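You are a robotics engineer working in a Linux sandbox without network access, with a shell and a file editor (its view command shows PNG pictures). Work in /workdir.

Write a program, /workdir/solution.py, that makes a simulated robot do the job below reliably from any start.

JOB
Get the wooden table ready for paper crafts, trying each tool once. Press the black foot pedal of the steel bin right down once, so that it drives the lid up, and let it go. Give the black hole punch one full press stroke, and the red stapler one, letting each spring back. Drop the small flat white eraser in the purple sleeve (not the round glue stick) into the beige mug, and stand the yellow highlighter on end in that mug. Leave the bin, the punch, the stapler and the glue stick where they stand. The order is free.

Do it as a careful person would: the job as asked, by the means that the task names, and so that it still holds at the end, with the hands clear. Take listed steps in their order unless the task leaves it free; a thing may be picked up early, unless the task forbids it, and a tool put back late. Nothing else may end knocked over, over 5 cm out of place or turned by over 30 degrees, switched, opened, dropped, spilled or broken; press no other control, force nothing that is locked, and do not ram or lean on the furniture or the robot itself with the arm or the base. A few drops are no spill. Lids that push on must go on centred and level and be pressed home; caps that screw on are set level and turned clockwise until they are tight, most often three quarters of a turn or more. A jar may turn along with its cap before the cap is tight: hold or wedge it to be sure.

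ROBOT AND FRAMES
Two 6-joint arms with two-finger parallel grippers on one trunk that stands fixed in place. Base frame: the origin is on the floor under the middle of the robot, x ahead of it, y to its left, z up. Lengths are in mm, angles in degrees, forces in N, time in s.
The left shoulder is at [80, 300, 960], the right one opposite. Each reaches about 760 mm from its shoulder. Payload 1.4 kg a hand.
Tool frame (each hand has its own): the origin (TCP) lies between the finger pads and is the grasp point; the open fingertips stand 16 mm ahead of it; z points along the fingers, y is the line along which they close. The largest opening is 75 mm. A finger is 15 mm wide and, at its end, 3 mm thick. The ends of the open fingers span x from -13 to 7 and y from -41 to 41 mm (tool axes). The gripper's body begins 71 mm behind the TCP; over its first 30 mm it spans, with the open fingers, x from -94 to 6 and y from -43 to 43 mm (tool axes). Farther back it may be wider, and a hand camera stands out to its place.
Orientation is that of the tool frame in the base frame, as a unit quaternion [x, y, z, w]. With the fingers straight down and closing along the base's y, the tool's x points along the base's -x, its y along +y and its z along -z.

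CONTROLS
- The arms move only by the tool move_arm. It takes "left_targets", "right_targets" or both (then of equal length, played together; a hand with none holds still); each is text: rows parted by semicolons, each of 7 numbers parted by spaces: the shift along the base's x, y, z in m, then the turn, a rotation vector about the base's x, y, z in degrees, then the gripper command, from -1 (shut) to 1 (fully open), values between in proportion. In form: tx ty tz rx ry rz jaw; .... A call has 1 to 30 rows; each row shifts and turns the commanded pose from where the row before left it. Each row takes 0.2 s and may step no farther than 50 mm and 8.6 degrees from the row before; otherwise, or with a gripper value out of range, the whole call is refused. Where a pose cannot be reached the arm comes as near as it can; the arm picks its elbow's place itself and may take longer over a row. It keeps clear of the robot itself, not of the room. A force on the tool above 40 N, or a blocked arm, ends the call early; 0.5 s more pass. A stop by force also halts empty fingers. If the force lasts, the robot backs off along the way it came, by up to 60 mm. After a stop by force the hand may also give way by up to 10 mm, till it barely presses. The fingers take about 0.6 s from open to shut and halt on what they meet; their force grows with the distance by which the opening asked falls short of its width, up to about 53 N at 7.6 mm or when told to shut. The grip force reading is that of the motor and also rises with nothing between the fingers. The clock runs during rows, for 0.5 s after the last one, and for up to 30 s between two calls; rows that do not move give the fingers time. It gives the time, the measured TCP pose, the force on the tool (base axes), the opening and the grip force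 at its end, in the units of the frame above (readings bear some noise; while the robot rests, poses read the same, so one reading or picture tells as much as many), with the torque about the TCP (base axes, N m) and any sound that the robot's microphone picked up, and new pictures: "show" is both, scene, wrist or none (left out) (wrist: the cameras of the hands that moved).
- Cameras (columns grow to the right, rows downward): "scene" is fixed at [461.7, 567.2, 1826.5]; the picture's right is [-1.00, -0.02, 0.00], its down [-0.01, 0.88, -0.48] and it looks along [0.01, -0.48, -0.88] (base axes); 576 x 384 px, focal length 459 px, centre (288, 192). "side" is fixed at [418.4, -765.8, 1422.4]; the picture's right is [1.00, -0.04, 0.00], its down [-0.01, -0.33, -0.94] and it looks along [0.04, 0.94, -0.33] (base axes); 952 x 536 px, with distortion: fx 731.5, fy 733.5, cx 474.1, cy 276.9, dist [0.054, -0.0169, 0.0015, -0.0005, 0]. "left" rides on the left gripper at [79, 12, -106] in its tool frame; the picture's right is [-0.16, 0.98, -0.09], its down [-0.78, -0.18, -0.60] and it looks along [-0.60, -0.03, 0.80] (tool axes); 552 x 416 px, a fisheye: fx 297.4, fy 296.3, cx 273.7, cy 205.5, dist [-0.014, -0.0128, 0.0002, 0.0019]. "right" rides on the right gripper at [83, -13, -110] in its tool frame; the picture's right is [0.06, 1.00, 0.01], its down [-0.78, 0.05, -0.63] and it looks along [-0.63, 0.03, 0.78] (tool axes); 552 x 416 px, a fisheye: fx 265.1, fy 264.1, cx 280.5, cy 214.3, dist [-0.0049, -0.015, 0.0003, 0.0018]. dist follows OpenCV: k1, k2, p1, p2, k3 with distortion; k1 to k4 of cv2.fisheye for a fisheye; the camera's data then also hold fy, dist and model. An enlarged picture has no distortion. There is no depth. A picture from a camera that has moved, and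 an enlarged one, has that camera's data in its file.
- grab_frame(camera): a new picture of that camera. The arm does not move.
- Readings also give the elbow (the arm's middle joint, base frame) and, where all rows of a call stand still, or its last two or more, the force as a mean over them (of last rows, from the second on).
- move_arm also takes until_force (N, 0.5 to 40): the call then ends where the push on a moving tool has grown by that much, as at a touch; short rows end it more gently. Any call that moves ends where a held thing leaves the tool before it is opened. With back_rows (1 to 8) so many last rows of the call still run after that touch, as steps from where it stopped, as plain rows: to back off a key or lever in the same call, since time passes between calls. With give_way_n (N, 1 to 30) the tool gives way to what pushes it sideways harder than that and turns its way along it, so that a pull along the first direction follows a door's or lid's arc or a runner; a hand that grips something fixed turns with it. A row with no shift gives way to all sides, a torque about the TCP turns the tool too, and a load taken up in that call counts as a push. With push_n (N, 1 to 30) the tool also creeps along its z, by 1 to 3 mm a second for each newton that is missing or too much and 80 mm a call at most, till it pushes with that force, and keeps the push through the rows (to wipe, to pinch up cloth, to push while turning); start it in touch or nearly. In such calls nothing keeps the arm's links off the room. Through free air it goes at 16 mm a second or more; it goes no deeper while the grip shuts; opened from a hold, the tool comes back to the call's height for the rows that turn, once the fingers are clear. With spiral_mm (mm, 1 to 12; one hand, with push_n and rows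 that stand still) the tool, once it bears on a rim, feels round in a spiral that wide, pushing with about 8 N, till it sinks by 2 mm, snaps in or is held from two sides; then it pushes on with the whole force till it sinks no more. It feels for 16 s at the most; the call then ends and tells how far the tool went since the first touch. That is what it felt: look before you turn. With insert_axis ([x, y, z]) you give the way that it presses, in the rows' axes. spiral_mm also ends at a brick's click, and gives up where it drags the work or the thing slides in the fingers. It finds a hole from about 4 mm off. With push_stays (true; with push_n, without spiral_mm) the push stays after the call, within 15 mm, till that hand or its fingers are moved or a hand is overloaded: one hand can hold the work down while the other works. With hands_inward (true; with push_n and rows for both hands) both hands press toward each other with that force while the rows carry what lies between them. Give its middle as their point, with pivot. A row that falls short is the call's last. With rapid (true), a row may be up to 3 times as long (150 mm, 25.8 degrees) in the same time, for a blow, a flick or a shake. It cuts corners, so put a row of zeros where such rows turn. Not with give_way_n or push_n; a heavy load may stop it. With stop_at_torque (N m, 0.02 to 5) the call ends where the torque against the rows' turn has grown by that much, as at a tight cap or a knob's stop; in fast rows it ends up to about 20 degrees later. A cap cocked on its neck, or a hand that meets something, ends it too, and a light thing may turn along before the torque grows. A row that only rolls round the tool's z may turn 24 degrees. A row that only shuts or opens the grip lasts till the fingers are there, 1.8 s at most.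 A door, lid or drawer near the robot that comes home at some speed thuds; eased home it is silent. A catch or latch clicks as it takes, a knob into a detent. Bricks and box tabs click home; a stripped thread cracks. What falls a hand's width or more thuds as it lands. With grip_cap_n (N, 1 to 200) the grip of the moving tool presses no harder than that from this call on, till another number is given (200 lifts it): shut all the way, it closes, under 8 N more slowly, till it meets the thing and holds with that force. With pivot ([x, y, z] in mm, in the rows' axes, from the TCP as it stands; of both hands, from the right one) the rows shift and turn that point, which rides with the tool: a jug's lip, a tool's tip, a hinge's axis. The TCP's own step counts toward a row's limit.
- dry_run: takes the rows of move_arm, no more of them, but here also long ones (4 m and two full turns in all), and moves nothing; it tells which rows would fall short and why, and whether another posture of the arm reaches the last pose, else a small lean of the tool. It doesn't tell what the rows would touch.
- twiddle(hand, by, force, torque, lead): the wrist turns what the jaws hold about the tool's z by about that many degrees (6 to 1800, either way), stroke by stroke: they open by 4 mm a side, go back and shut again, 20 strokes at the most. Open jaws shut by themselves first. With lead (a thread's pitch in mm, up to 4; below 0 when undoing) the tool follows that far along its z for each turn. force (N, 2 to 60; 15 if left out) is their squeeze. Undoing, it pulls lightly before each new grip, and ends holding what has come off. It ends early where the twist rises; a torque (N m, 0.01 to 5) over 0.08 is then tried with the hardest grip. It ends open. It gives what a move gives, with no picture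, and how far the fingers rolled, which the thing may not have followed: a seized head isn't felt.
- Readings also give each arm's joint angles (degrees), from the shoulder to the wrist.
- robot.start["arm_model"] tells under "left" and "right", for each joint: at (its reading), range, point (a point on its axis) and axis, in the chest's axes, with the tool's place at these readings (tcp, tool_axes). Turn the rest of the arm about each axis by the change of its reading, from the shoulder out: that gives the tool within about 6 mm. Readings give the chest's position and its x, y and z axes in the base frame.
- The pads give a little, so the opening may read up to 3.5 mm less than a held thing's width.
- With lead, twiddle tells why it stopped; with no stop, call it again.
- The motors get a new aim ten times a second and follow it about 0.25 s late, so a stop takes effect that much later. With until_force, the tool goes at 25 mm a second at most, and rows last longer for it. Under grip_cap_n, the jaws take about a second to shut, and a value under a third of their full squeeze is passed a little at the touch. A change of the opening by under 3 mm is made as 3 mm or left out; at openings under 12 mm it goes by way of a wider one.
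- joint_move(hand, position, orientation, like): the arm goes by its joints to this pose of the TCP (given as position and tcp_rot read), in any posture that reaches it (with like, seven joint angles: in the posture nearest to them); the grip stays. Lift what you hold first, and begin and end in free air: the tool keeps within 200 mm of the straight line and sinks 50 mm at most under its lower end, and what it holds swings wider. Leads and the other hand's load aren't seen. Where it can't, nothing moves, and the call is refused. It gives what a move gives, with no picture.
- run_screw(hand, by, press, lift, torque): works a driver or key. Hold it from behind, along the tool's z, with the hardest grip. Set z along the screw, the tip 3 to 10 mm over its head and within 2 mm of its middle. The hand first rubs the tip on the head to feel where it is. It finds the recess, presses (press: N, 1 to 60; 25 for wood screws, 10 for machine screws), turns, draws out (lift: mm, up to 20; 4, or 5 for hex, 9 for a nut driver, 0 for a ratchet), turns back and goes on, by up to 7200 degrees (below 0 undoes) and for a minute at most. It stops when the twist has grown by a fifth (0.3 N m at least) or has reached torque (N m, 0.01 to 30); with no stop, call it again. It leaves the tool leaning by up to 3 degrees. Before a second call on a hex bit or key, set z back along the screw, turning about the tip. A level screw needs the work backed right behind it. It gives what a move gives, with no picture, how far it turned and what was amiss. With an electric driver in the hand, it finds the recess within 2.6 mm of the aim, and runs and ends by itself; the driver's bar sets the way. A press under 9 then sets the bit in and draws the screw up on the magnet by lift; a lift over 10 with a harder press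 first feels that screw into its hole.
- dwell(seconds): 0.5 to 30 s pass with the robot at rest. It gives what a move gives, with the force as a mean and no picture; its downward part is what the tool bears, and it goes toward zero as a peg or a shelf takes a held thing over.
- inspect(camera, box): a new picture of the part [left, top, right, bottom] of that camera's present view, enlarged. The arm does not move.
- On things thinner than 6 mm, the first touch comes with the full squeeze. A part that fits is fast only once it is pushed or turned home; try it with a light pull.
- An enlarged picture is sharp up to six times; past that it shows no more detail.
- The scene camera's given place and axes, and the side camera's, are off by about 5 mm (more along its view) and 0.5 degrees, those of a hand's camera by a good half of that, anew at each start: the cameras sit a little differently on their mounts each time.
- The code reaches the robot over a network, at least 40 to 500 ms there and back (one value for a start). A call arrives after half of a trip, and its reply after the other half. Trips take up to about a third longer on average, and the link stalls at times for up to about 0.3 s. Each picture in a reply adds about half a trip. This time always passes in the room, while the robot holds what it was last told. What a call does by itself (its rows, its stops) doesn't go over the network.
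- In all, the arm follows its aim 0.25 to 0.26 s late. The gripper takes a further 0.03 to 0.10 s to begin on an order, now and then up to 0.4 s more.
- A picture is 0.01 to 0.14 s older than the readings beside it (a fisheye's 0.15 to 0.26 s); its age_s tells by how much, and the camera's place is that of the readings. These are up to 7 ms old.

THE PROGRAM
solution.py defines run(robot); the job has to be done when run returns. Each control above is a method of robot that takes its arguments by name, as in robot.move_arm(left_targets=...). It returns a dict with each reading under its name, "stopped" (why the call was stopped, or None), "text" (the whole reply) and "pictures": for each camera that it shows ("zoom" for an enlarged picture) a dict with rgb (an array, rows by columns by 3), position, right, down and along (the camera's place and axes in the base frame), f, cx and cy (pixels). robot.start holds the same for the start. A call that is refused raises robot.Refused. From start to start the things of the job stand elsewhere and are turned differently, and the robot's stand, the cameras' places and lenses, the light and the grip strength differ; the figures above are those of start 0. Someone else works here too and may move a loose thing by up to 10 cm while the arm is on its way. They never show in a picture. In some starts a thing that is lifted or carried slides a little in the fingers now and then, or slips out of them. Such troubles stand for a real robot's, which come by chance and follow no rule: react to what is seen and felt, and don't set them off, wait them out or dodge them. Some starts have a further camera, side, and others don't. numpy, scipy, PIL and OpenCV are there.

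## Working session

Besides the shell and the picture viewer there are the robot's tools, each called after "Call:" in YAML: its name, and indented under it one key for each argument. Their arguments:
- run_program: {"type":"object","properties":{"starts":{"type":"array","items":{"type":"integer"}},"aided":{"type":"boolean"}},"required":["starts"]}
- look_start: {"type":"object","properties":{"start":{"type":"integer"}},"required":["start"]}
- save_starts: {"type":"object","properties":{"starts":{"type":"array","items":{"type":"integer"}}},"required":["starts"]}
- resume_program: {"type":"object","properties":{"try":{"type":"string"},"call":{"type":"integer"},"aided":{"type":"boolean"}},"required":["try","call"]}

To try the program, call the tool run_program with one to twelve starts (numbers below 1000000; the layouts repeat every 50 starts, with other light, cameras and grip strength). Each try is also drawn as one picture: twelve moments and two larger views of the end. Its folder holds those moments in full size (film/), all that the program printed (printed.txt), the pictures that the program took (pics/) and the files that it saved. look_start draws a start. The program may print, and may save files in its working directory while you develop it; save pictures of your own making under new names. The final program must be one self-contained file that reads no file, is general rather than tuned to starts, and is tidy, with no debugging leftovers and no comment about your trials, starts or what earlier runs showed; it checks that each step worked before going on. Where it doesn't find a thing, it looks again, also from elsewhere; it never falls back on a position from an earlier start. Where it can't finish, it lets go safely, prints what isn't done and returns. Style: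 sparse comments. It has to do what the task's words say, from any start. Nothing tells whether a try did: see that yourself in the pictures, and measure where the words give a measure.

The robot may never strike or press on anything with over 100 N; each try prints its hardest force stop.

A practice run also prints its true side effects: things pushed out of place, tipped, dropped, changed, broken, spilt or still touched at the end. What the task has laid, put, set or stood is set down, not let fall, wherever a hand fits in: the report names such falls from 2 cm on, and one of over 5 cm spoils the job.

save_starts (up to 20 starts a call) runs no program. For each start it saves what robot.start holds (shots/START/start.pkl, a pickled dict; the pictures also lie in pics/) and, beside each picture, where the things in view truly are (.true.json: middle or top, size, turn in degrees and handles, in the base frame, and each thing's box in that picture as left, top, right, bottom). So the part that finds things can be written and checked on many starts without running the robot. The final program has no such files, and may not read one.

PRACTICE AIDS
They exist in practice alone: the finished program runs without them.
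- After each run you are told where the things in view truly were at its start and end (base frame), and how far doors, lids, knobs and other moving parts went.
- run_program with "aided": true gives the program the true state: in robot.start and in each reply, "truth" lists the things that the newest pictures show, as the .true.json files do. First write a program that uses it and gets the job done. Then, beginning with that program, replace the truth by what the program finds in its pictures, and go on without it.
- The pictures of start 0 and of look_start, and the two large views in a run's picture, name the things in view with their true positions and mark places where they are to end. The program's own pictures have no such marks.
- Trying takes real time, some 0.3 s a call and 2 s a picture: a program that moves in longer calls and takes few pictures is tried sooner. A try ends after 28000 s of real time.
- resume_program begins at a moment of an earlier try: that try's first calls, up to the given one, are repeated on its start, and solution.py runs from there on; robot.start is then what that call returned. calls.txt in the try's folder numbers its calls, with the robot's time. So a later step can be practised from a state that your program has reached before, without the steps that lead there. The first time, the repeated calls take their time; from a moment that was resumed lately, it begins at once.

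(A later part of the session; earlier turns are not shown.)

```bash
cd /workdir; ls; ls runs; cat runs/009_start0/notes.txt; echo ======; cat runs/009_start14/notes.txt
```

```text
cam.py
dev
kin.py
mk.sh
mont.py
pics
runs
shots
solution.py
src
start0
truths.py
view
003_start0
004_start0
004_start1
004_start2
004_start5
005_start1
005_start2
006_start1
006_start2
007_start4
008_start0
008_start1
008_start12
008_start14
008_start15
008_start2
008_start3
008_start4
008_start5
008_start6
008_start7
008_start8
009_start0
009_start14
[22|7] find stapler [541.2  24.4   1.3   1. ] err(-1,5,-2,-0)
[22|7] find highlighter [482.4 374.8   4.    1. ] err(-5,7,-4,1)
[22|7] find eraser [482.1 177.7   6.    1. ] err(-2,5,-4,1)
[22|7] find mug [607.7 251.8   4.2   1. ] err(-3,7,-4,0)
[22|7] find hole punch [680.  103.3   2.2   1. ] err(-3,5,-2,1)
[22|7] find bin [ 759.6 -143.1    2.5    1. ] err(-0,5,-2,1)
[22|7] find glue stick [791.4 296.8   1.5   1. ] err(-4,8,-2,-50)
[22|7] find napkin holder [913.7 155.8   1.4   1. ] 
[27|9] in place bin True {'sta': 2, 'hig': 2, 'era': 2, 'mug': 1, 'hol': 1, 'bin': 2, 'glu': 1, 'nap': 1} err(-2,5,-4,1)
[27|9] plan bin right cost 73 tilt 41 bank -21 None True [ 22.6  47.9  50.8  41.3  10.  -45. ]
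[28|9]    at [-0.5  2.6 22. ] rot 0 lag 0 aimz -8 open 0.0 [-2.2, -2.1, 0.9] -0.0 -0.0 F=0 
[29|9]    at [-1.1 -0.7  4.6] rot 0 lag 0 aimz -6 open 0.0 [3.4, 0.5, 2.7] -0.0 -0.0 F=0 
[30|9]    at [-1.2 -1.   1.2] rot 1 lag 1 aimz -9 open 0.0 [5.9, 1.5, 3.3] 0.0 -0.0 F=0 
[31|9]    at [-1.1 -0.8  1. ] rot 1 lag 1 aimz -11 open 0.0 [5.8, 0.3, 5.0] 0.0 -0.0 F=0 
[32|9]    at [-1.4  0.1 -1. ] rot 0 lag 9 aimz -44 open 0.0 [-9.7, -4.2, 1.3] 0.0 -0.0 F=6 
[33|9]    at [-1.4  0.8 -2.4] rot 0 lag 13 aimz -62 open 0.0 [-4.8, -1.8, 5.5] 0.0 -0.0 F=8 
[34|9]    at [-0.5  1.1 -3.6] rot 0 lag 17 aimz -79 open 0.0 [0.1, -0.5, 11.0] 0.0 -0.0 F=11 
[35|9]    at [-0.4  1.8 -4.8] rot 0 lag 21 aimz -94 open 0.0 [1.2, 0.7, 14.0] 0.0 0.1 F=14 
[36|9]    at [-0.4  2.4 -8.1] rot 1 lag 24 aimz -107 open 0.0 [-3.6, -0.4, 13.6] 0.5 5.6 F=16 
[37|9]    at [  0.2   2.6 -17.4] rot 1 lag 27 aimz -114 open 0.0 [0.7, 0.6, 15.5] 2.6 26.9 F=18 
[38|9]    at [  0.7   4.  -36.8] rot 2 lag 30 aimz -116 open 0.0 [2.8, 0.8, 16.5] 6.5 26.9 F=21 
[39|9]    at [  0.    3.8 -35.9] rot 2 lag 31 aimz -117 open 0.0 [-1.8, -0.2, 15.4] 6.5 26.9 F=26 
[40|9]    at [ -0.1   3.7 -35.6] rot 2 lag 31 aimz -117 open 0.0 [-1.6, -0.3, 15.8] 6.5 26.9 F=0 
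[41|9]    at [ 6.8 20.5 47.1] rot 1 lag 1 aimz 9 open 0.0 [8.3, 3.8, 1.8] -0.0 -0.0 F=0 
[47|12] in place hole punch True {'sta': 1, 'hig': 2, 'era': 2, 'mug': 1, 'hol': 1, 'bin': 1, 'glu': 2, 'nap': 2} err(-5,5,-4,1)
[47|12] plan hole punch left cost 66 tilt 46 bank -4 None True [-18.2  52.4  39.6  43.2  11.5 -16.5]
[48|12]    at [ 1.6  2.5 19.9] rot 0 lag 0 aimz -6 open 0.0 [-12.0, 4.5, -3.6] -0.0  F=0 
[49|12]    at [-3.8 -1.4  8. ] rot 1 lag 1 aimz -7 open 0.0 [-1.0, -0.5, 1.3] -0.0  F=0 
[50|12]    at [-4.8 -1.8  6.3] rot 2 lag 2 aimz -5 open 0.0 [8.3, -3.3, 3.7] -0.0  F=0 
[51|12]    at [-1.1 -0.2  6.5] rot 2 lag 2 aimz -5 open 0.0 [12.2, -4.9, 5.7] -0.0  F=0 
[52|12]    at [-2.2 -0.9  5.3] rot 3 lag 3 aimz -13 open 0.0 [9.6, -5.0, 5.0] -0.0  F=0 
[53|12]    at [-1.8 -0.7  5.2] rot 3 lag 3 aimz -15 open 0.0 [8.1, -3.8, 4.1] -0.0  F=0 
[54|12]    at [-0.2 -0.   5.5] rot 4 lag 4 aimz -15 open 0.0 [12.0, -6.6, 4.9] -0.0  F=0 
[55|12]    at [-3.5  4.1  3.2] rot 1 lag 9 aimz -45 open 0.0 [-1.9, 0.4, 4.5] 1.4  F=6 
[56|12]    at [-8.9  6.7 -1.9] rot 2 lag 13 aimz -60 open 0.0 [-5.4, 2.8, 4.5] 3.8  F=8 
[57|12]    at [-15.5   9.2  -7.8] rot 3 lag 17 aimz -77 open 0.0 [8.0, -4.7, 11.4] 4.3  F=11 
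[58|12]    at [-19.9  11.9 -11.3] rot 5 lag 22 aimz -96 open 0.0 [-7.0, 1.1, 7.7] 4.3  F=14 
[59|12]    at [-20.9  12.9 -13.5] rot 5 lag 26 aimz -113 open 0.0 [4.4, -3.5, 14.4] 5.7  F=16 
[60|12]    at [-22.6  14.5 -18. ] rot 5 lag 29 aimz -125 open 0.0 [3.6, -2.4, 15.1] 6.4  F=18 
[61|12]    at [-22.4  14.6 -20.6] rot 5 lag 33 aimz -141 open 0.0 [-5.9, 0.5, 15.5] 7.2  F=21 
[62|12]    at [-26.6  15.2 -21.7] rot 6 lag 33 aimz -140 open 0.0 [-4.2, -0.7, 14.1] 5.6  F=26 
[63|12]    at [-26.7  15.3 -21.6] rot 6 lag 34 aimz -140 open 0.0 [-3.4, -0.3, 16.9] 5.5  F=0 
[64|12]    at [14.1 16.4 47.2] rot 0 lag 0 aimz 7 open 0.0 [0.7, 0.9, -1.2] -0.0  F=0 
[68|14] in place stapler True {'sta': 1, 'hig': 1, 'era': 1, 'mug': 2, 'hol': 1, 'bin': 0, 'glu': 2, 'nap': 1} err(-4,4,-4,0)
[68|14] plan stapler left cost 48 tilt 30 bank -14 None True [-22.4  42.4  51.   56.6  -1.3 -27.8]
[69|14]    at [ 2.3 -0.   7.8] rot 1 lag 1 aimz 6 open 0.0 [7.2, -2.9, 2.2] -0.0  F=0 
[70|14]    at [-0.   0.   6.5] rot 1 lag 1 aimz 7 open 0.0 [5.1, -1.1, 1.3] -0.0  F=0 
[71|14]    at [-0.6 -0.9  4.3] rot 0 lag 0 aimz 0 open 0.0 [7.4, -2.5, 4.0] -0.0  F=0 
[72|14]    at [-0.5 -0.8  4.1] rot 0 lag 0 aimz -1 open 0.0 [9.7, -3.9, 5.0] -0.0  F=0 
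[73|14]    at [ 2.  -0.5  2.3] rot 0 lag 7 aimz -30 open 0.0 [4.0, -1.5, 6.2] -0.0  F=6 
[74|14]    at [ 1.5 -0.4 -3.4] rot 1 lag 9 aimz -39 open 0.0 [3.5, -0.7, 9.0] 2.5  F=8 
[75|14]    at [ 2.6 -0.1 -8.6] rot 1 lag 12 aimz -52 open 0.0 [4.9, -1.8, 11.8] 4.7  F=11 
[76|14]    at [  3.6   0.7 -14.2] rot 2 lag 15 aimz -63 open 0.0 [5.5, -0.8, 13.7] 7.0  F=14 
[77|14]    at [  3.4   1.9 -19.6] rot 1 lag 18 aimz -74 open 0.0 [-5.3, 3.0, 12.2] 8.9  F=16 
[78|14]    at [  4.    2.6 -21.7] rot 1 lag 21 aimz -87 open 0.0 [2.0, -0.2, 19.1] 9.0  F=18 
[79|14]    at [  4.3   3.3 -23.7] rot 1 lag 24 aimz -97 open 0.0 [0.9, -0.1, 21.6] 9.0  F=21 
[80|14]    at [  4.2   3.4 -24.7] rot 1 lag 26 aimz -107 open 0.0 [0.0, 0.3, 23.9] 9.0  F=24 
[81|14]    at [  4.3   3.9 -30.8] rot 2 lag 29 aimz -110 open 0.0 [-4.6, 1.9, 22.3] 9.0  F=26 
[82|14]    at [  3.9   3.9 -30.8] rot 2 lag 29 aimz -110 open 0.0 [-4.2, 1.5, 23.8] 9.0  F=0 
[87|16] in place eraser True {'sta': 1, 'hig': 2, 'era': 1, 'mug': 1, 'hol': 2, 'bin': 1, 'glu': 1, 'nap': 1} err(-4,3,-3,1)
[87|16] plan eraser left cost 45 tilt 20 bank 0 -20 True [-17.2  28.3  84.1  48.4   5.8 -16.2]
[88|16]    at [-3.  -3.9 28.7] rot 1 lag 1 aimz -7 open 50.2 [2.7, -1.5, 3.7] 
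[89|16]    at [-0.6  0.8  3.2] rot 1 lag 1 aimz -12 open 50.2 [-0.3, -1.9, 6.6] 
[90|16]    at [-0.6  0.7  2.7] rot 1 lag 1 aimz -17 open 50.2 [3.2, -1.9, 9.3] 
[91|16]    at [0.2 2.  2.8] rot 1 lag 1 aimz -17 open 21.4 [-2.6, 0.0, 5.9] 
[92|16]       truth eraser [485.0, 173.0, 906.0] -> [474.0, 176.0, 951.0] 1.0 3
[92|16]    at [-11.1   0.2  50.3] rot 1 lag 1 aimz 9 open 21.4 [-0.7, 0.2, -3.0] 
[93|16]       truth eraser [474.0, 176.0, 951.0] -> [612.0, 242.0, 1040.0] -4.0 18
[94|16]       truth eraser [612.0, 242.0, 1040.0] -> [612.0, 242.0, 1046.0] -4.0 19
[96|18] in place mug True {'sta': 0, 'hig': 1, 'mug': 2, 'hol': 1, 'bin': 1, 'glu': 2, 'nap': 2} err(-5,5,-4,0)
[96|18] plan mug left cost 42 tilt 40 bank 0 -20 True [-5.2 34.9 59.6 45.4 -0.   0. ]
[99|20]       truth eraser [612.0, 242.0, 1046.0] -> [611.0, 241.0, 1011.0] -5.0 17
[99|20]    at [ 2.5  0.4 17.2] rot 1 lag 1 aimz 7 open 21.2 [13.4, -1.2, 6.2] 
[100|20]       truth eraser [611.0, 241.0, 1011.0] -> [611.0, 243.0, 993.0] -5.0 17
[100|20]    at [-0.4 -0.4 -1.4] rot 2 lag 2 aimz 9 open 21.2 [8.1, -1.2, 1.1] 
[101|20]       truth eraser [611.0, 243.0, 993.0] -> [614.0, 242.0, 911.0] -2.0 0
[101|20]    at [-0.3 -0.3 -1.6] rot 2 lag 2 aimz 9 open 38.2 [6.1, -0.9, 2.0] 
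[102|20]    at [ 0.7 -0.9 52.1] rot 1 lag 1 aimz -4 open 38.2 [-11.0, 0.7, -7.9] 
[111|25] in place highlighter True {'sta': 0, 'hig': 2, 'mug': 1, 'hol': 0, 'bin': 1, 'glu': 1, 'nap': 1} err(-8,5,-5,1)
[111|25] plan highlighter left cost 36 tilt 30 bank 0 30 True [  9.3  77.2  13.8 119.1  -0.4  -0.6]
[113|25]       truth eraser [614.0, 242.0, 911.0] -> [680.0, 261.0, 911.0] -13.0 0
[113|25]       truth mug [601.0, 229.0, 950.0] -> [665.0, 252.0, 950.0] -133.0 0
[116|25]       truth eraser [680.0, 261.0, 911.0] -> [688.0, 275.0, 911.0] -17.0 0
[116|25]       truth mug [665.0, 252.0, 950.0] -> [673.0, 268.0, 950.0] -137.0 0
[117|25]       truth eraser [688.0, 275.0, 911.0] -> [697.0, 276.0, 911.0] -14.0 0
[117|25]       truth mug [673.0, 268.0, 950.0] -> [682.0, 268.0, 950.0] -133.0 0
[117|25] TROUBLE the left arm stopped (stopped in row 1 (left hand): the held thing left the tool; the commanded pose is now the measured one)
======
[22|7] find stapler [540.  -47.4   2.2   1. ] err(-1,-1,-1,0)
[22|7] find highlighter [551.5 237.7   3.4   1. ] err(4,-1,1,-0)
[22|7] find eraser [513.1 133.4   2.1   1. ] err(3,-1,-1,-1)
[22|7] find mug [638.6 136.4   6.1   1. ] err(5,-3,-1,-0)
[22|7] find hole punch [713.1   1.1   3.1   1. ] err(2,-3,0,-1)
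[22|7] find bin [ 740.1 -305.9    2.1    1. ] err(2,-3,0,-0)
[22|7] find glue stick [853.6 158.4   1.1   1. ] 
[22|7] find napkin holder [976.2 -47.    3.7   1. ] 
[27|9] in place bin True {'sta': 1, 'hig': 2, 'era': 2, 'mug': 1, 'hol': 0, 'bin': 1, 'glu': 1, 'nap': 0} err(-1,-2,0,-0)
[27|9] plan bin right cost 63 tilt 35 bank -24 None True [ 14.9  50.8  43.9  50.3  -2.  -42.2]
[28|9]    at [ 1.1  1.2 20.3] rot 1 lag 1 aimz -6 open 0.0 [0.1, -0.3, 1.1] -0.0 -0.0 F=0 
[29|9]    at [ 0.4 -0.4  1.1] rot 1 lag 1 aimz -0 open 0.0 [6.4, 2.2, 3.7] -0.0 -0.0 F=0 
[30|9]    at [-0.1 -1.   0.7] rot 1 lag 1 aimz -3 open 0.0 [5.6, 2.9, 4.1] 0.0 -0.0 F=0 
[31|9]    at [-0.3 -0.8  0.6] rot 1 lag 1 aimz -5 open 0.0 [5.9, 1.6, 4.4] 0.0 -0.0 F=0 
[32|9]    at [ 1.6 -0.5 -1.1] rot 1 lag 8 aimz -39 open 0.0 [5.4, 1.8, 6.9] 0.0 -0.0 F=6 
[33|9]    at [ 1.8 -0.4 -2. ] rot 1 lag 12 aimz -56 open 0.0 [3.6, 1.2, 9.5] 0.0 -0.0 F=8 
[34|9]    at [ 2.8  0.7 -3.7] rot 1 lag 14 aimz -70 open 0.0 [-6.6, -1.6, 6.9] 0.0 -0.0 F=11 
[35|9]    at [ 2.5  1.4 -5.4] rot 1 lag 18 aimz -84 open 0.0 [-4.2, -1.0, 11.8] 0.1 1.0 F=14 
[36|9]    at [  2.8   1.8 -11.4] rot 1 lag 21 aimz -93 open 0.0 [-4.5, -1.8, 11.4] 1.4 14.2 F=16 
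[37|9]    at [  3.2   1.9 -25. ] rot 2 lag 24 aimz -98 open 0.0 [2.0, 0.2, 14.2] 4.4 14.2 F=18 
[38|9]    at [  2.6   3.6 -37.2] rot 2 lag 27 aimz -111 open 0.0 [2.6, 0.2, 18.0] 6.5 14.2 F=21 
[39|9]    at [  3.    4.5 -41.9] rot 1 lag 31 aimz -129 open 0.0 [-2.5, 0.0, 22.7] 6.5 14.2 F=24 
[40|9]    at [  3.    4.5 -42.5] rot 2 lag 31 aimz -128 open 0.0 [-5.3, -0.6, 21.7] 6.5 14.2 F=26 
[41|9]    at [  2.9   4.5 -42.1] rot 2 lag 31 aimz -128 open 0.0 [-5.1, -0.3, 20.9] 6.5 14.2 F=0 
[42|9]    at [ 6.2 18.1 47.7] rot 1 lag 1 aimz 11 open 0.0 [-2.2, -0.1, -2.4] -0.0 -0.0 F=0 
[47|11] in place hole punch True {'sta': 2, 'hig': 0, 'era': 1, 'mug': 0, 'hol': 1, 'bin': 1, 'glu': 1, 'nap': 0} err(1,-3,1,-1)
[47|11] plan hole punch left cost 82 tilt 61 bank 31 None True [-30.8  59.1  39.2  22.2  14.7  27.2]
[48|11]    at [ 1.9  1.6 21.5] rot 1 lag 1 aimz -7 open 0.0 [-13.7, 7.8, -2.3] -0.0  F=0 
[49|11]    at [-1.8  3.   8.7] rot 1 lag 1 aimz -9 open 0.0 [10.6, -8.4, 3.8] -0.0  F=0 
[50|11]    at [-2.5  2.3  8.3] rot 2 lag 2 aimz -9 open 0.0 [13.5, -10.1, 2.5] -0.0  F=0 
[51|11]    at [-1.4  1.2  8.2] rot 2 lag 2 aimz -9 open 0.0 [8.9, -7.3, 2.7] -0.0  F=0 
[52|11]    at [-0.9 -0.2  8.1] rot 2 lag 2 aimz -9 open 0.0 [6.7, -5.5, 2.3] -0.0  F=0 
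[53|11]    at [-1.1 -0.2  7.8] rot 4 lag 4 aimz -18 open 0.0 [11.8, -7.6, 3.8] -0.0  F=0 
[54|11]    at [-1.  -0.4  7.6] rot 4 lag 4 aimz -20 open 0.0 [12.5, -8.4, 4.0] 0.0  F=0 
[55|11]    at [ 4.5 -3.7  1.5] rot 2 lag 9 aimz -58 open 0.0 [-11.7, 5.7, 3.3] 3.8  F=6 
[56|11]    at [ 7.8 -3.7 -8. ] rot 3 lag 12 aimz -79 open 0.0 [0.6, -1.8, 9.5] 10.5  F=8 
[57|11]    at [  9.1  -3.5 -14.3] rot 3 lag 17 aimz -106 open 0.0 [-6.9, 2.2, 12.3] 14.2  F=11 
[58|11]    at [ 10.6  -3.7 -18.3] rot 3 lag 21 aimz -131 open 0.0 [-6.5, 1.6, 14.6] 16.0  F=14 
[59|11]    at [ 11.3  -3.9 -19.9] rot 3 lag 25 aimz -155 open 0.0 [-8.7, 2.6, 17.5] 16.0  F=16 
[60|11]    at [ 12.4  -4.3 -23.6] rot 4 lag 30 aimz -172 open 0.0 [-5.4, 1.0, 21.4] 16.0  F=18 
[61|11]    at [ 12.3  -4.4 -23.8] rot 4 lag 30 aimz -172 open 0.0 [-5.8, 0.4, 20.9] 16.0  F=26 
[62|11]    at [ 12.3  -4.3 -23.6] rot 4 lag 30 aimz -172 open 0.0 [-7.8, 2.4, 20.3] 16.0  F=0 
[63|11]    at [25.8 -4.2 46.6] rot 1 lag 1 aimz 1 open 0.0 [9.4, -4.7, 1.9] -0.0  F=0 
[68|13] in place stapler True {'sta': 2, 'hig': 1, 'era': 1, 'mug': 0, 'hol': 2, 'bin': 2, 'glu': 1, 'nap': 1} err(3,-1,1,-0)
[68|13] plan stapler right cost 45 tilt 30 bank 0 None True [32.4 44.3 48.2 57.5 -0.   0. ]
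[69|13]    at [ 0.7  1.1 21.9] rot 1 lag 1 aimz -8 open 0.0 [1.1, 0.0, 2.1] -0.0  F=0 
[70|13]    at [-1.1 -0.2  1.7] rot 0 lag 0 aimz -3 open 0.0 [8.1, 5.4, 4.4] -0.0  F=0 
[71|13]    at [-0.3 -1.3 -0.7] rot 1 lag 1 aimz -4 open 0.0 [5.7, 3.1, 3.5] -0.0  F=0 
[72|13]    at [ 0.1 -1.1 -0.7] rot 1 lag 1 aimz -5 open 0.0 [7.1, 3.9, 4.7] -0.0  F=0 
[73|13]    at [ 0.6 -0.  -2.3] rot 0 lag 7 aimz -30 open 0.0 [-1.0, -0.4, 3.1] 0.0  F=6 
[74|13]    at [ 0.7  0.3 -5.3] rot 0 lag 10 aimz -41 open 0.0 [-3.3, -1.4, 5.1] 1.3  F=8 
[75|13]    at [  2.3   0.7 -10.4] rot 1 lag 12 aimz -50 open 0.0 [2.2, 0.3, 9.9] 3.7  F=11 
[76|13]    at [  3.1   1.7 -15.5] rot 1 lag 14 aimz -62 open 0.0 [2.4, 2.9, 13.1] 6.1  F=14 
[77|13]    at [  3.3   2.6 -21.7] rot 1 lag 18 aimz -71 open 0.0 [-5.4, -2.2, 12.2] 8.7  F=16 
[78|13]    at [  3.4   2.8 -23.1] rot 1 lag 20 aimz -86 open 0.0 [-2.3, 0.3, 17.9] 9.0  F=18 
[79|13]    at [  4.    4.4 -25.6] rot 1 lag 23 aimz -95 open 0.0 [1.4, 1.0, 20.3] 9.0  F=21 
[80|13]    at [  4.4   4.2 -26.5] rot 1 lag 26 aimz -105 open 0.0 [1.0, 1.6, 25.9] 9.0  F=24 
[81|13]    at [  4.    5.1 -32. ] rot 2 lag 28 aimz -109 open 0.0 [0.7, 2.0, 25.5] 9.0  F=26 
[82|13]    at [  4.    5.1 -32. ] rot 2 lag 28 aimz -109 open 0.0 [1.0, 0.9, 26.5] 9.0  F=0 
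[88|15] in place eraser True {'sta': 1, 'hig': 2, 'era': 1, 'mug': 2, 'hol': 2, 'bin': 1, 'glu': 2, 'nap': 0} err(3,-1,2,-1)
[88|15] plan eraser left cost 57 tilt 21 bank 5 -20 True [-17.7  68.7  13.8 115.4 -10.5 164.8]
[94|15] TROUBLE the left arm stopped (stopped in row 3 (left hand): the force on the tool passed its limit at 43 N (the readings are from after the stop); the commanded pose is now the measured one)
```

```bash
cd /workdir; cat src/10_head.py src/20_shapes.py src/30_arm.py
```

```text
"""Press the pedal, the punch and the stapler, and put the eraser and the highlighter into the mug.

Outlines of simple solid models are matched to all pictures in one least-squares fit, which gives the
things' places, the table's height and the errors of the cameras and joints together. Units: mm, rad, N.
"""
import itertools
from collections import namedtuple

import cv2
import numpy as np
from scipy.linalg import block_diag
from scipy.ndimage import map_coordinates
from scipy.spatial import ConvexHull
from scipy.spatial.transform import Rotation

UP = np.array([0., 0., 1.])
DEG = np.pi / 180


class Trouble(Exception):
    """A step did not work."""


def turn(axis, angle):
    angle = np.asarray(angle, float)
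    i, j = (axis + 1) % 3, (axis + 2) % 3
    R = np.zeros(angle.shape + (3, 3))
    R[..., axis, axis] = 1
    R[..., i, i] = R[..., j, j] = np.cos(angle)
    R[..., j, i] = np.sin(angle)
    R[..., i, j] = -np.sin(angle)
    return R


def angle_between(A, B):
    return np.arccos(np.clip(((A * B).sum((-1, -2)) - 1) / 2, -1, 1))


def length(v):
    return np.sqrt(np.square(v).sum(-1))


def unit(v):
    return v / (length(v)[..., None] + 1e-12)


def grid(*axes):
    return np.stack(np.meshgrid(*axes, indexing='ij'), -1).reshape(-1, len(axes)).astype(float)


def disc_grid(radius, step):
    axis = step * np.arange(-int(radius / step), int(radius / step) + 1)
    points = grid(axis, axis)
    return points[length(points) <= radius]


class Block(namedtuple('Block', 'x y yaw a b corner top wall bottom', defaults=[0, 0])):
    """An upright prism with rounded corners, or a tube if it has a wall."""

    def footprint(self):
        return self._replace(top=1e4, wall=0, bottom=0)

    def gap(self, points):
        dx, dy = points[..., 0] - self.x, points[..., 1] - self.y
        u = np.abs(dx * np.cos(self.yaw) + dy * np.sin(self.yaw)) - self.a + self.corner
        v = np.abs(dy * np.cos(self.yaw) - dx * np.sin(self.yaw)) - self.b + self.corner
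        side = corner_distance(u, v) - self.corner
        if self.wall:
            side = np.maximum(side, -side - self.wall)
        return corner_distance(side, np.maximum(points[..., 2] - self.top, self.bottom - points[..., 2]))


def corner_distance(u, v):
    return np.sqrt(np.maximum(u, 0) ** 2 + np.maximum(v, 0) ** 2) + np.minimum(np.maximum(u, v), 0)


# Shapes: the origin lies on the table; x points to the handle, the pedal or the free end.

def slab(x0, x1, half, z0, z1, corner=0.):
    arc = np.linspace(0, np.pi / 2, min(10, int(corner / 3) + 1))
    rim = np.c_[(x1 - x0) / 2 - corner * (1 - np.cos(arc)), half - corner * (1 - np.sin(arc))]
    return np.array([((x0 + x1) / 2 + i * x, j * y, z) for x, y in rim for i, j, z in grid((-1, 1), (-1, 1), (z0, z1))])


def drum(radius, z0, z1):
    return slab(-radius, radius, radius, z0, z1, radius)


def rod(x0, x1, radius, height):
    return drum(radius, x0, x1)[:, ::-1] + height * UP


def mirrored(*corners):
    return np.r_[corners, np.multiply(corners, [1, -1, 1])]


class Part:
    """A convex piece of one colour."""

    def __init__(self, colour, corners, wall=0):
        self.colour, self.corners, self.wall = colour, corners, wall
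        self.planes = np.unique(ConvexHull(corners).equations.round(4), axis=0)
        self.middle, self.half = (corners.min(0) + corners.max(0)) / 2, np.ptp(corners, axis=0) / 2
        self.rounding = (self.half[:2].sum() - np.abs(corners - self.middle)[:, :2].sum(1).max()) / (2 - 2 ** .5)


class Shape:
    """The first part is the one that must be seen; the spots are patches of colour to search for."""

    def __init__(self, name, spots, *parts, size_error=.01):
        self.name, self.spots, self.parts, self.size_error = name, spots, parts, size_error
        self.radius = max(length(part.corners[:, :2]).max() for part in parts)


Spot = namedtuple('Spot', 'colour x z width ring', defaults=[0])

ERASER, HIGHLIGHTER, MUG, STAPLER, PUNCH, BIN = 'eraser', 'highlighter', 'mug', 'stapler', 'hole punch', 'bin'
GLUE, NAPKINS = 'glue stick', 'napkin holder'
MUG_RIM, MUG_FLOOR = 100, 5
SHAPES = [
    Shape(STAPLER, [Spot('red', 0, 46, 50)],
          Part('red', mirrored((67, 9, 44.5), (67, 9, 55.5), (60, 17, 47), (58, 16, 55), (50, 8, 60.5), (10, 18, 52),
                               (10, 10, 59), (-30, 10, 52.5), (-66, 17, 28), (-68, 17, 37), (-71, 8, 41), (-71, 10, 25))),
          Part('dark', slab(-74.5, 73.5, 18, 1, 7, 10)), Part('dark', slab(-68, -40, 11.5, 9, 25)), size_error=.04),
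    Shape(HIGHLIGHTER, [Spot('yellow', 4, 9, 42)],
          Part('yellow', rod(-52, 60, 8.5, 8.5)), Part('pale', rod(-61, -52, 7.9, 8.5))),
    Shape(ERASER, [Spot('purple', -11, 7, 20)],
          Part('purple', slab(-28.5, 7, 11.2, 0, 12)), Part('cream', slab(7, 31, 10.8, 0, 11.5))),
    Shape(MUG, [Spot('pale', 0, MUG_RIM, 40)],
          Part('pale', drum(49.5, MUG_RIM, MUG_RIM + 1), wall=5), Part('cream', drum(50, 3, MUG_RIM), wall=5),
          Part('cream', slab(75.5, 86, 4.5, 30, 78)), Part('cream', slab(50, 77, 4.5, 78, 85)),
          Part('cream', slab(50, 77, 4.5, 24, 30))),
    Shape(BIN, [Spot('dark', 0, 12, 9, 124), Spot('dark', 152, 42, 28)],
          Part('dark', slab(126, 174, 46, 35, 44, 12)), Part('dark', drum(124.5, 0, 24)), Part(None, drum(122, 24, 375)),
          Part(None, slab(110, 146, 35, 345, 370))),
    Shape(PUNCH, [Spot('dark', 0, 32, 55)],
          Part('dark', mirrored((44, 48, 62.5), (43, 48.5, 69), (21.5, 51, 62.5), (-5, 50.5, 53), (-32, 48.5, 36.5),
                                (-30.5, 49, 35))),
          Part('dark', slab(-49, 48.5, 53, 1, 15, 8)), Part('dark', slab(-40.5, -10, 47.5, 15, 35)), size_error=.04),
    Shape(GLUE, [Spot('purple', 0, 78, 20)],
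          Part('purple', drum(12, 61, 97)), Part('cream', drum(12.5, 0, 58)), size_error=.05),
    Shape(GLUE, [Spot('purple', 30, 12, 20)],
          Part('purple', rod(12, 48, 12, 12.5)), Part('cream', rod(-49, 10, 12.5, 12.5)), size_error=.05),
    Shape(NAPKINS, [Spot('pale', 0, 90, 70)], Part('pale', slab(-80, 80, 27, 0, 178, 9)), size_error=.05),
]


# Arms. The joints are azimuth, shoulder, elbow, and the wrist's pitch, yaw and roll.

UPPER_ARM, FOREARM, WRIST = 264., np.array([245., 0., 60.]), 74.
WRIST_IN_TOOL = np.array([-44., 0., -166.3])
TOOL_AXES = turn(1, np.pi / 2)
TIP = np.array([0., 0., 16.])
WIDEST = 75
STIFFNESS = np.array([80., 80., 80., 10., 10., 10.]) * 1000
LOWEST = np.array([-140, -60, 22, -88, -88, -118]) * DEG
HIGHEST = np.array([140, 118, 175, 88, 88, 118]) * DEG
PARKED = np.array([0, -35, 120, 55, 0, 0]) * DEG
TRUNK = [Block(0, 0, 0, 130, 410, 0, 910), Block(-60, 0, 0, 60, 60, 60, 2000)]

# The hand as balls (x, y, z, radius) in the tool frame; a finger's y counts from its pad.
FINGER = np.array([(-1, 2, 11, 5), (0, 3, 1, 7), (-11, 3, 0, 7), (-2, 5, -12, 9), (-20, 4, -12, 9), (-3, 8, -25, 11),
                   (-18, 7, -25, 10), (-33, 6, -26, 10), (-5, 13, -39, 14), (-26, 12, -39, 13), (-45, 9, -40, 12),
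                   (-7, 18, -55, 17), (-32, 17, -55, 16), (-57, 14, -55, 15), (-80, 12, -68, 14)], float)
PALM = np.r_[grid((-10, -44, -78), (-28, 0, 28), [-76], [17]), grid([-44], [0], (-95, -130, -165), [33])]
NOTHING = np.zeros((0, 4))


class Arm:
    """Poses and joint angles are true ones: what is read, plus the offsets that the pictures reveal."""

    def __init__(self, robot, side):
        self.robot, self.side = robot, side
        self.root = np.array([60., 300. if side == 'left' else -300., 960.])
        self.offsets = np.zeros(6)
        self.load = NOTHING
        self.read(robot.start)
        self.command, self.jaws = self.reading, self.opening
        p, R = self.pose(self.reading)
        self.camera = (robot.start['pictures'][side]['position'] - p) @ R
        self.bracket = np.array([(*self.camera + [7, 0, -9] + t * ([-20, 0, -125] - self.camera), radius)
                                 for t, radius in ((0, 17), (.25, 10), (.5, 10), (.75, 10))])

    @property
    def q(self):
        return self.reading + self.offsets

    @property
    def aim(self):
        return self.command + self.offsets

    def links(self, q):
        A = turn(2, q[..., 0])
        shoulder = self.root + 20 * A[..., 0]
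        elbow = shoulder + UPPER_ARM * (A @ turn(1, q[..., 1]))[..., 2]
        B = A @ turn(1, q[..., 1] + q[..., 2] - np.pi / 2)
        knuckle = elbow + B @ FOREARM
        C = B @ turn(1, q[..., 3])
        wrist = knuckle + WRIST * C[..., 0]
        R = C @ turn(2, q[..., 4]) @ turn(0, q[..., 5]) @ TOOL_AXES
        return wrist - R @ WRIST_IN_TOOL, R, [wrist + 65 * C[..., 2], *np.linspace(knuckle, elbow, 5)]

    def pose(self, q):
        return self.links(q)[:2]

    def joints(self, p, R):
        wrist = p + R @ WRIST_IN_TOOL - self.root
        azimuth = np.arctan2(wrist[..., 1], wrist[..., 0])
        M = turn(2, -azimuth) @ R @ TOOL_AXES.T
        pitch = np.arctan2(-M[..., 2, 0], M[..., 0, 0])
        yaw = np.arcsin(np.clip(M[..., 1, 0], -1, 1))
        roll = np.arctan2(-M[..., 1, 2], M[..., 1, 1])
        r = length(wrist[..., :2]) - 20 - WRIST * np.cos(pitch)
        z = wrist[..., 2] + WRIST * np.sin(pitch)
        fore = length(FOREARM)
        bend = np.arccos(np.clip((r * r + z * z - UPPER_ARM ** 2 - fore ** 2) / (2 * UPPER_ARM * fore), -1, 1))
        shoulder = np.arctan2(r, z) - np.arctan2(fore * np.sin(bend), UPPER_ARM + fore * np.cos(bend))
        elbow = bend + np.arctan2(FOREARM[2], FOREARM[0])
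        return np.stack([azimuth, shoulder, elbow, pitch - shoulder - elbow + np.pi / 2, yaw, roll], -1)

    def strained(self, q, force):
        """The aim at which the joints' springs press the fingertips with this force."""
        here, beside = (p + R @ TIP for p, R in (self.pose(q[..., None, :] + d * np.eye(6)) for d in (0, 1e-4)))
        return q + (beside - here) / 1e-4 @ force / STIFFNESS

    def slack(self, q):
        return np.minimum(q - self.offsets - LOWEST, HIGHEST + self.offsets - q).min(-1) / DEG

    def orientations(self, point):
        azimuth = np.arctan2(point[1] - self.root[1], point[0] - self.root[0])
        pitch, yaw, roll = grid(range(0, 101, 5), range(-60, 61, 10), range(-120, 121, 15)).T * DEG
        return turn(2, azimuth) @ turn(1, pitch) @ turn(2, yaw) @ turn(0, roll) @ TOOL_AXES

    def balls(self, q, opening, load=NOTHING):
        finger = FINGER + [0, opening / 2, 0, 0]
        hand = np.r_[finger, finger * [1, -1, 1, 1], PALM, self.bracket, load]
        p, R, forearm = self.links(q)
        centres = np.concatenate([p[..., None, :] + hand[:, :3] @ R.swapaxes(-1, -2), np.stack(forearm, -2)], -2)
        return centres, np.r_[hand[:, 3], [48] * len(forearm)]

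    def room(self, q, blocks, opening, load=NOTHING, touched=()):
        """The least gap to the blocks; toward the fingertips, less of a gap to the touched ones is enough."""
        centres, radii = self.balls(q, opening, load)
        grace = np.maximum(20 - length(centres - centres[..., :1, :]) / 6, 0)
        grace[..., len(FINGER):2 * len(FINGER)] = grace[..., :len(FINGER)]
        gaps = np.full(centres.shape[:-1], np.inf)
        for block, extra in [(block, 0) for block in blocks] + [(block, grace) for block in touched]:
            gaps = np.minimum(gaps, block.gap(centres) + extra)
        return (gaps - radii).min(-1)

    def awkwardness(self, ways, blocks, opening, load=NOTHING, touched=()):
        """A cost for each way (stations by ways by joints), infinite where it is out of reach or too tight."""
        slack = self.slack(ways).min(0)
        cost = 2 * np.maximum(10 - slack, 0) + 3 * np.abs(ways[-1, :, 4:]).sum(1)
        cost[slack < 2] = np.inf
        able = np.isfinite(cost)
        if able.any():
            room = self.room(ways[:, able], blocks, opening, load, touched).min(0)
            cost[able] += np.where(room > 2, np.maximum(20 - room, 0) ** 2 / 4, np.inf)
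        return cost

    def read(self, reply):
        R = Rotation.from_quat(reply[self.side + '_tcp_rot']).as_matrix()
        self.reading = self.joints(np.array(reply[self.side + '_position']), R)
        self.opening = reply[self.side + '_opening']

    def rest(self, seconds):
        self.read(self.robot.dwell(seconds=seconds))

    def follow(self, *stations, step=40, **options):
        """Moves the aim through these joint angles, by at most so many mm a row."""
        commands = [self.command]
        for station in stations:
            way = np.linspace(commands[-1], station - self.offsets, 600)
            p, R = self.pose(way)
            effort = np.maximum(length(np.diff(p, axis=0)) / step, angle_between(R[1:], R[:-1]) / (step * .19 * DEG))
            effort = np.r_[0, np.cumsum(effort + 1e-9)]
            commands += list(way[np.searchsorted(effort, np.linspace(0, effort[-1], int(effort[-1]) + 2)[1:])])
        p, R = self.pose(np.array(commands))
        turns = Rotation.from_matrix(R[1:] @ R[:-1].swapaxes(1, 2)).as_rotvec() / DEG
        rows = [' '.join(f'{v:.6f}' for v in (*shift / 1000, *twist, min(2 * self.jaws / WIDEST - 1, 1)))
                for shift, twist in zip(np.diff(p, axis=0), turns)]
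        for first in range(0, len(rows), 30):
            reply = self.robot.move_arm(**{self.side + '_targets': '; '.join(rows[first:first + 30])}, **options)
            self.read(reply)
            self.command = self.reading if reply['stopped'] else commands[min(first + 30, len(rows))]
            if reply['stopped']:
                raise Trouble(f'the {self.side} arm stopped ({reply["stopped"]})')

    def shift(self, by, step=15):
        p, R = self.pose(self.aim)
        stations = self.joints(np.linspace(p, p + by, int(length(by) / (.9 * step)) + 2)[1:], R)
        self.follow(*np.clip(stations, LOWEST + self.offsets, HIGHEST + self.offsets), step=step)

    def slide_to(self, goal, step=15):
        """Goes straight to the goal, making up for the present lag behind the aim."""
        self.shift(goal - self.pose(self.q)[0], step)

    def sink_to(self, goal, most=10):
        """Goes to a goal below, and aims up to so much deeper while the tool stays above it."""
        self.slide_to(goal, 10)
        for _ in range(3):
            miss = goal - self.pose(self.q)[0]
            miss = np.clip(miss, [-4, -4, -most], [4, 4, 0])
            if length(miss) < 1.5:
                break
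            most += miss[2]
            self.shift(miss, 6)

    def grip(self, opening, **options):
        self.jaws = opening
        self.follow(self.aim, self.aim, **options)

    def travel(self, goal, blocks):
        """Goes through free air, by way of one more posture if the direct way is too tight."""
        start, opening = self.aim, max(self.jaws, self.opening)
        ends = self.room(np.array([start, goal]), blocks, opening, self.load)
        vias = np.random.default_rng(0).normal(size=(1500, 6)) * np.linspace(0, .9, 1500)[:, None] + (start + goal) / 2
        vias = vias[self.slack(vias) >= min(2, self.slack(start), self.slack(goal)) - .01]
        detour = length(vias - start) + length(vias - goal)
        detour += length(self.pose(vias)[0] - self.pose((start + goal) / 2)[0]) / 200
        for margin in (25, 12):
            for batch in np.array_split(vias[np.argsort(detour)], 20):
                ways = np.r_[np.linspace(start, batch, 20), np.linspace(batch, goal, 20)]
                p = self.pose(ways)[0]
                needed = np.minimum(ends[0] - 2 + length(p - p[0]) / 8, ends[1] - 2 + length(p - p[-1]) / 8)
                free = (self.room(ways, blocks, opening, self.load) >= np.minimum(needed, margin)).all(0)
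                if free.any():
                    return self.follow(batch[free.argmax()], goal)
        raise Trouble(f'the {self.side} arm has no free way')
```

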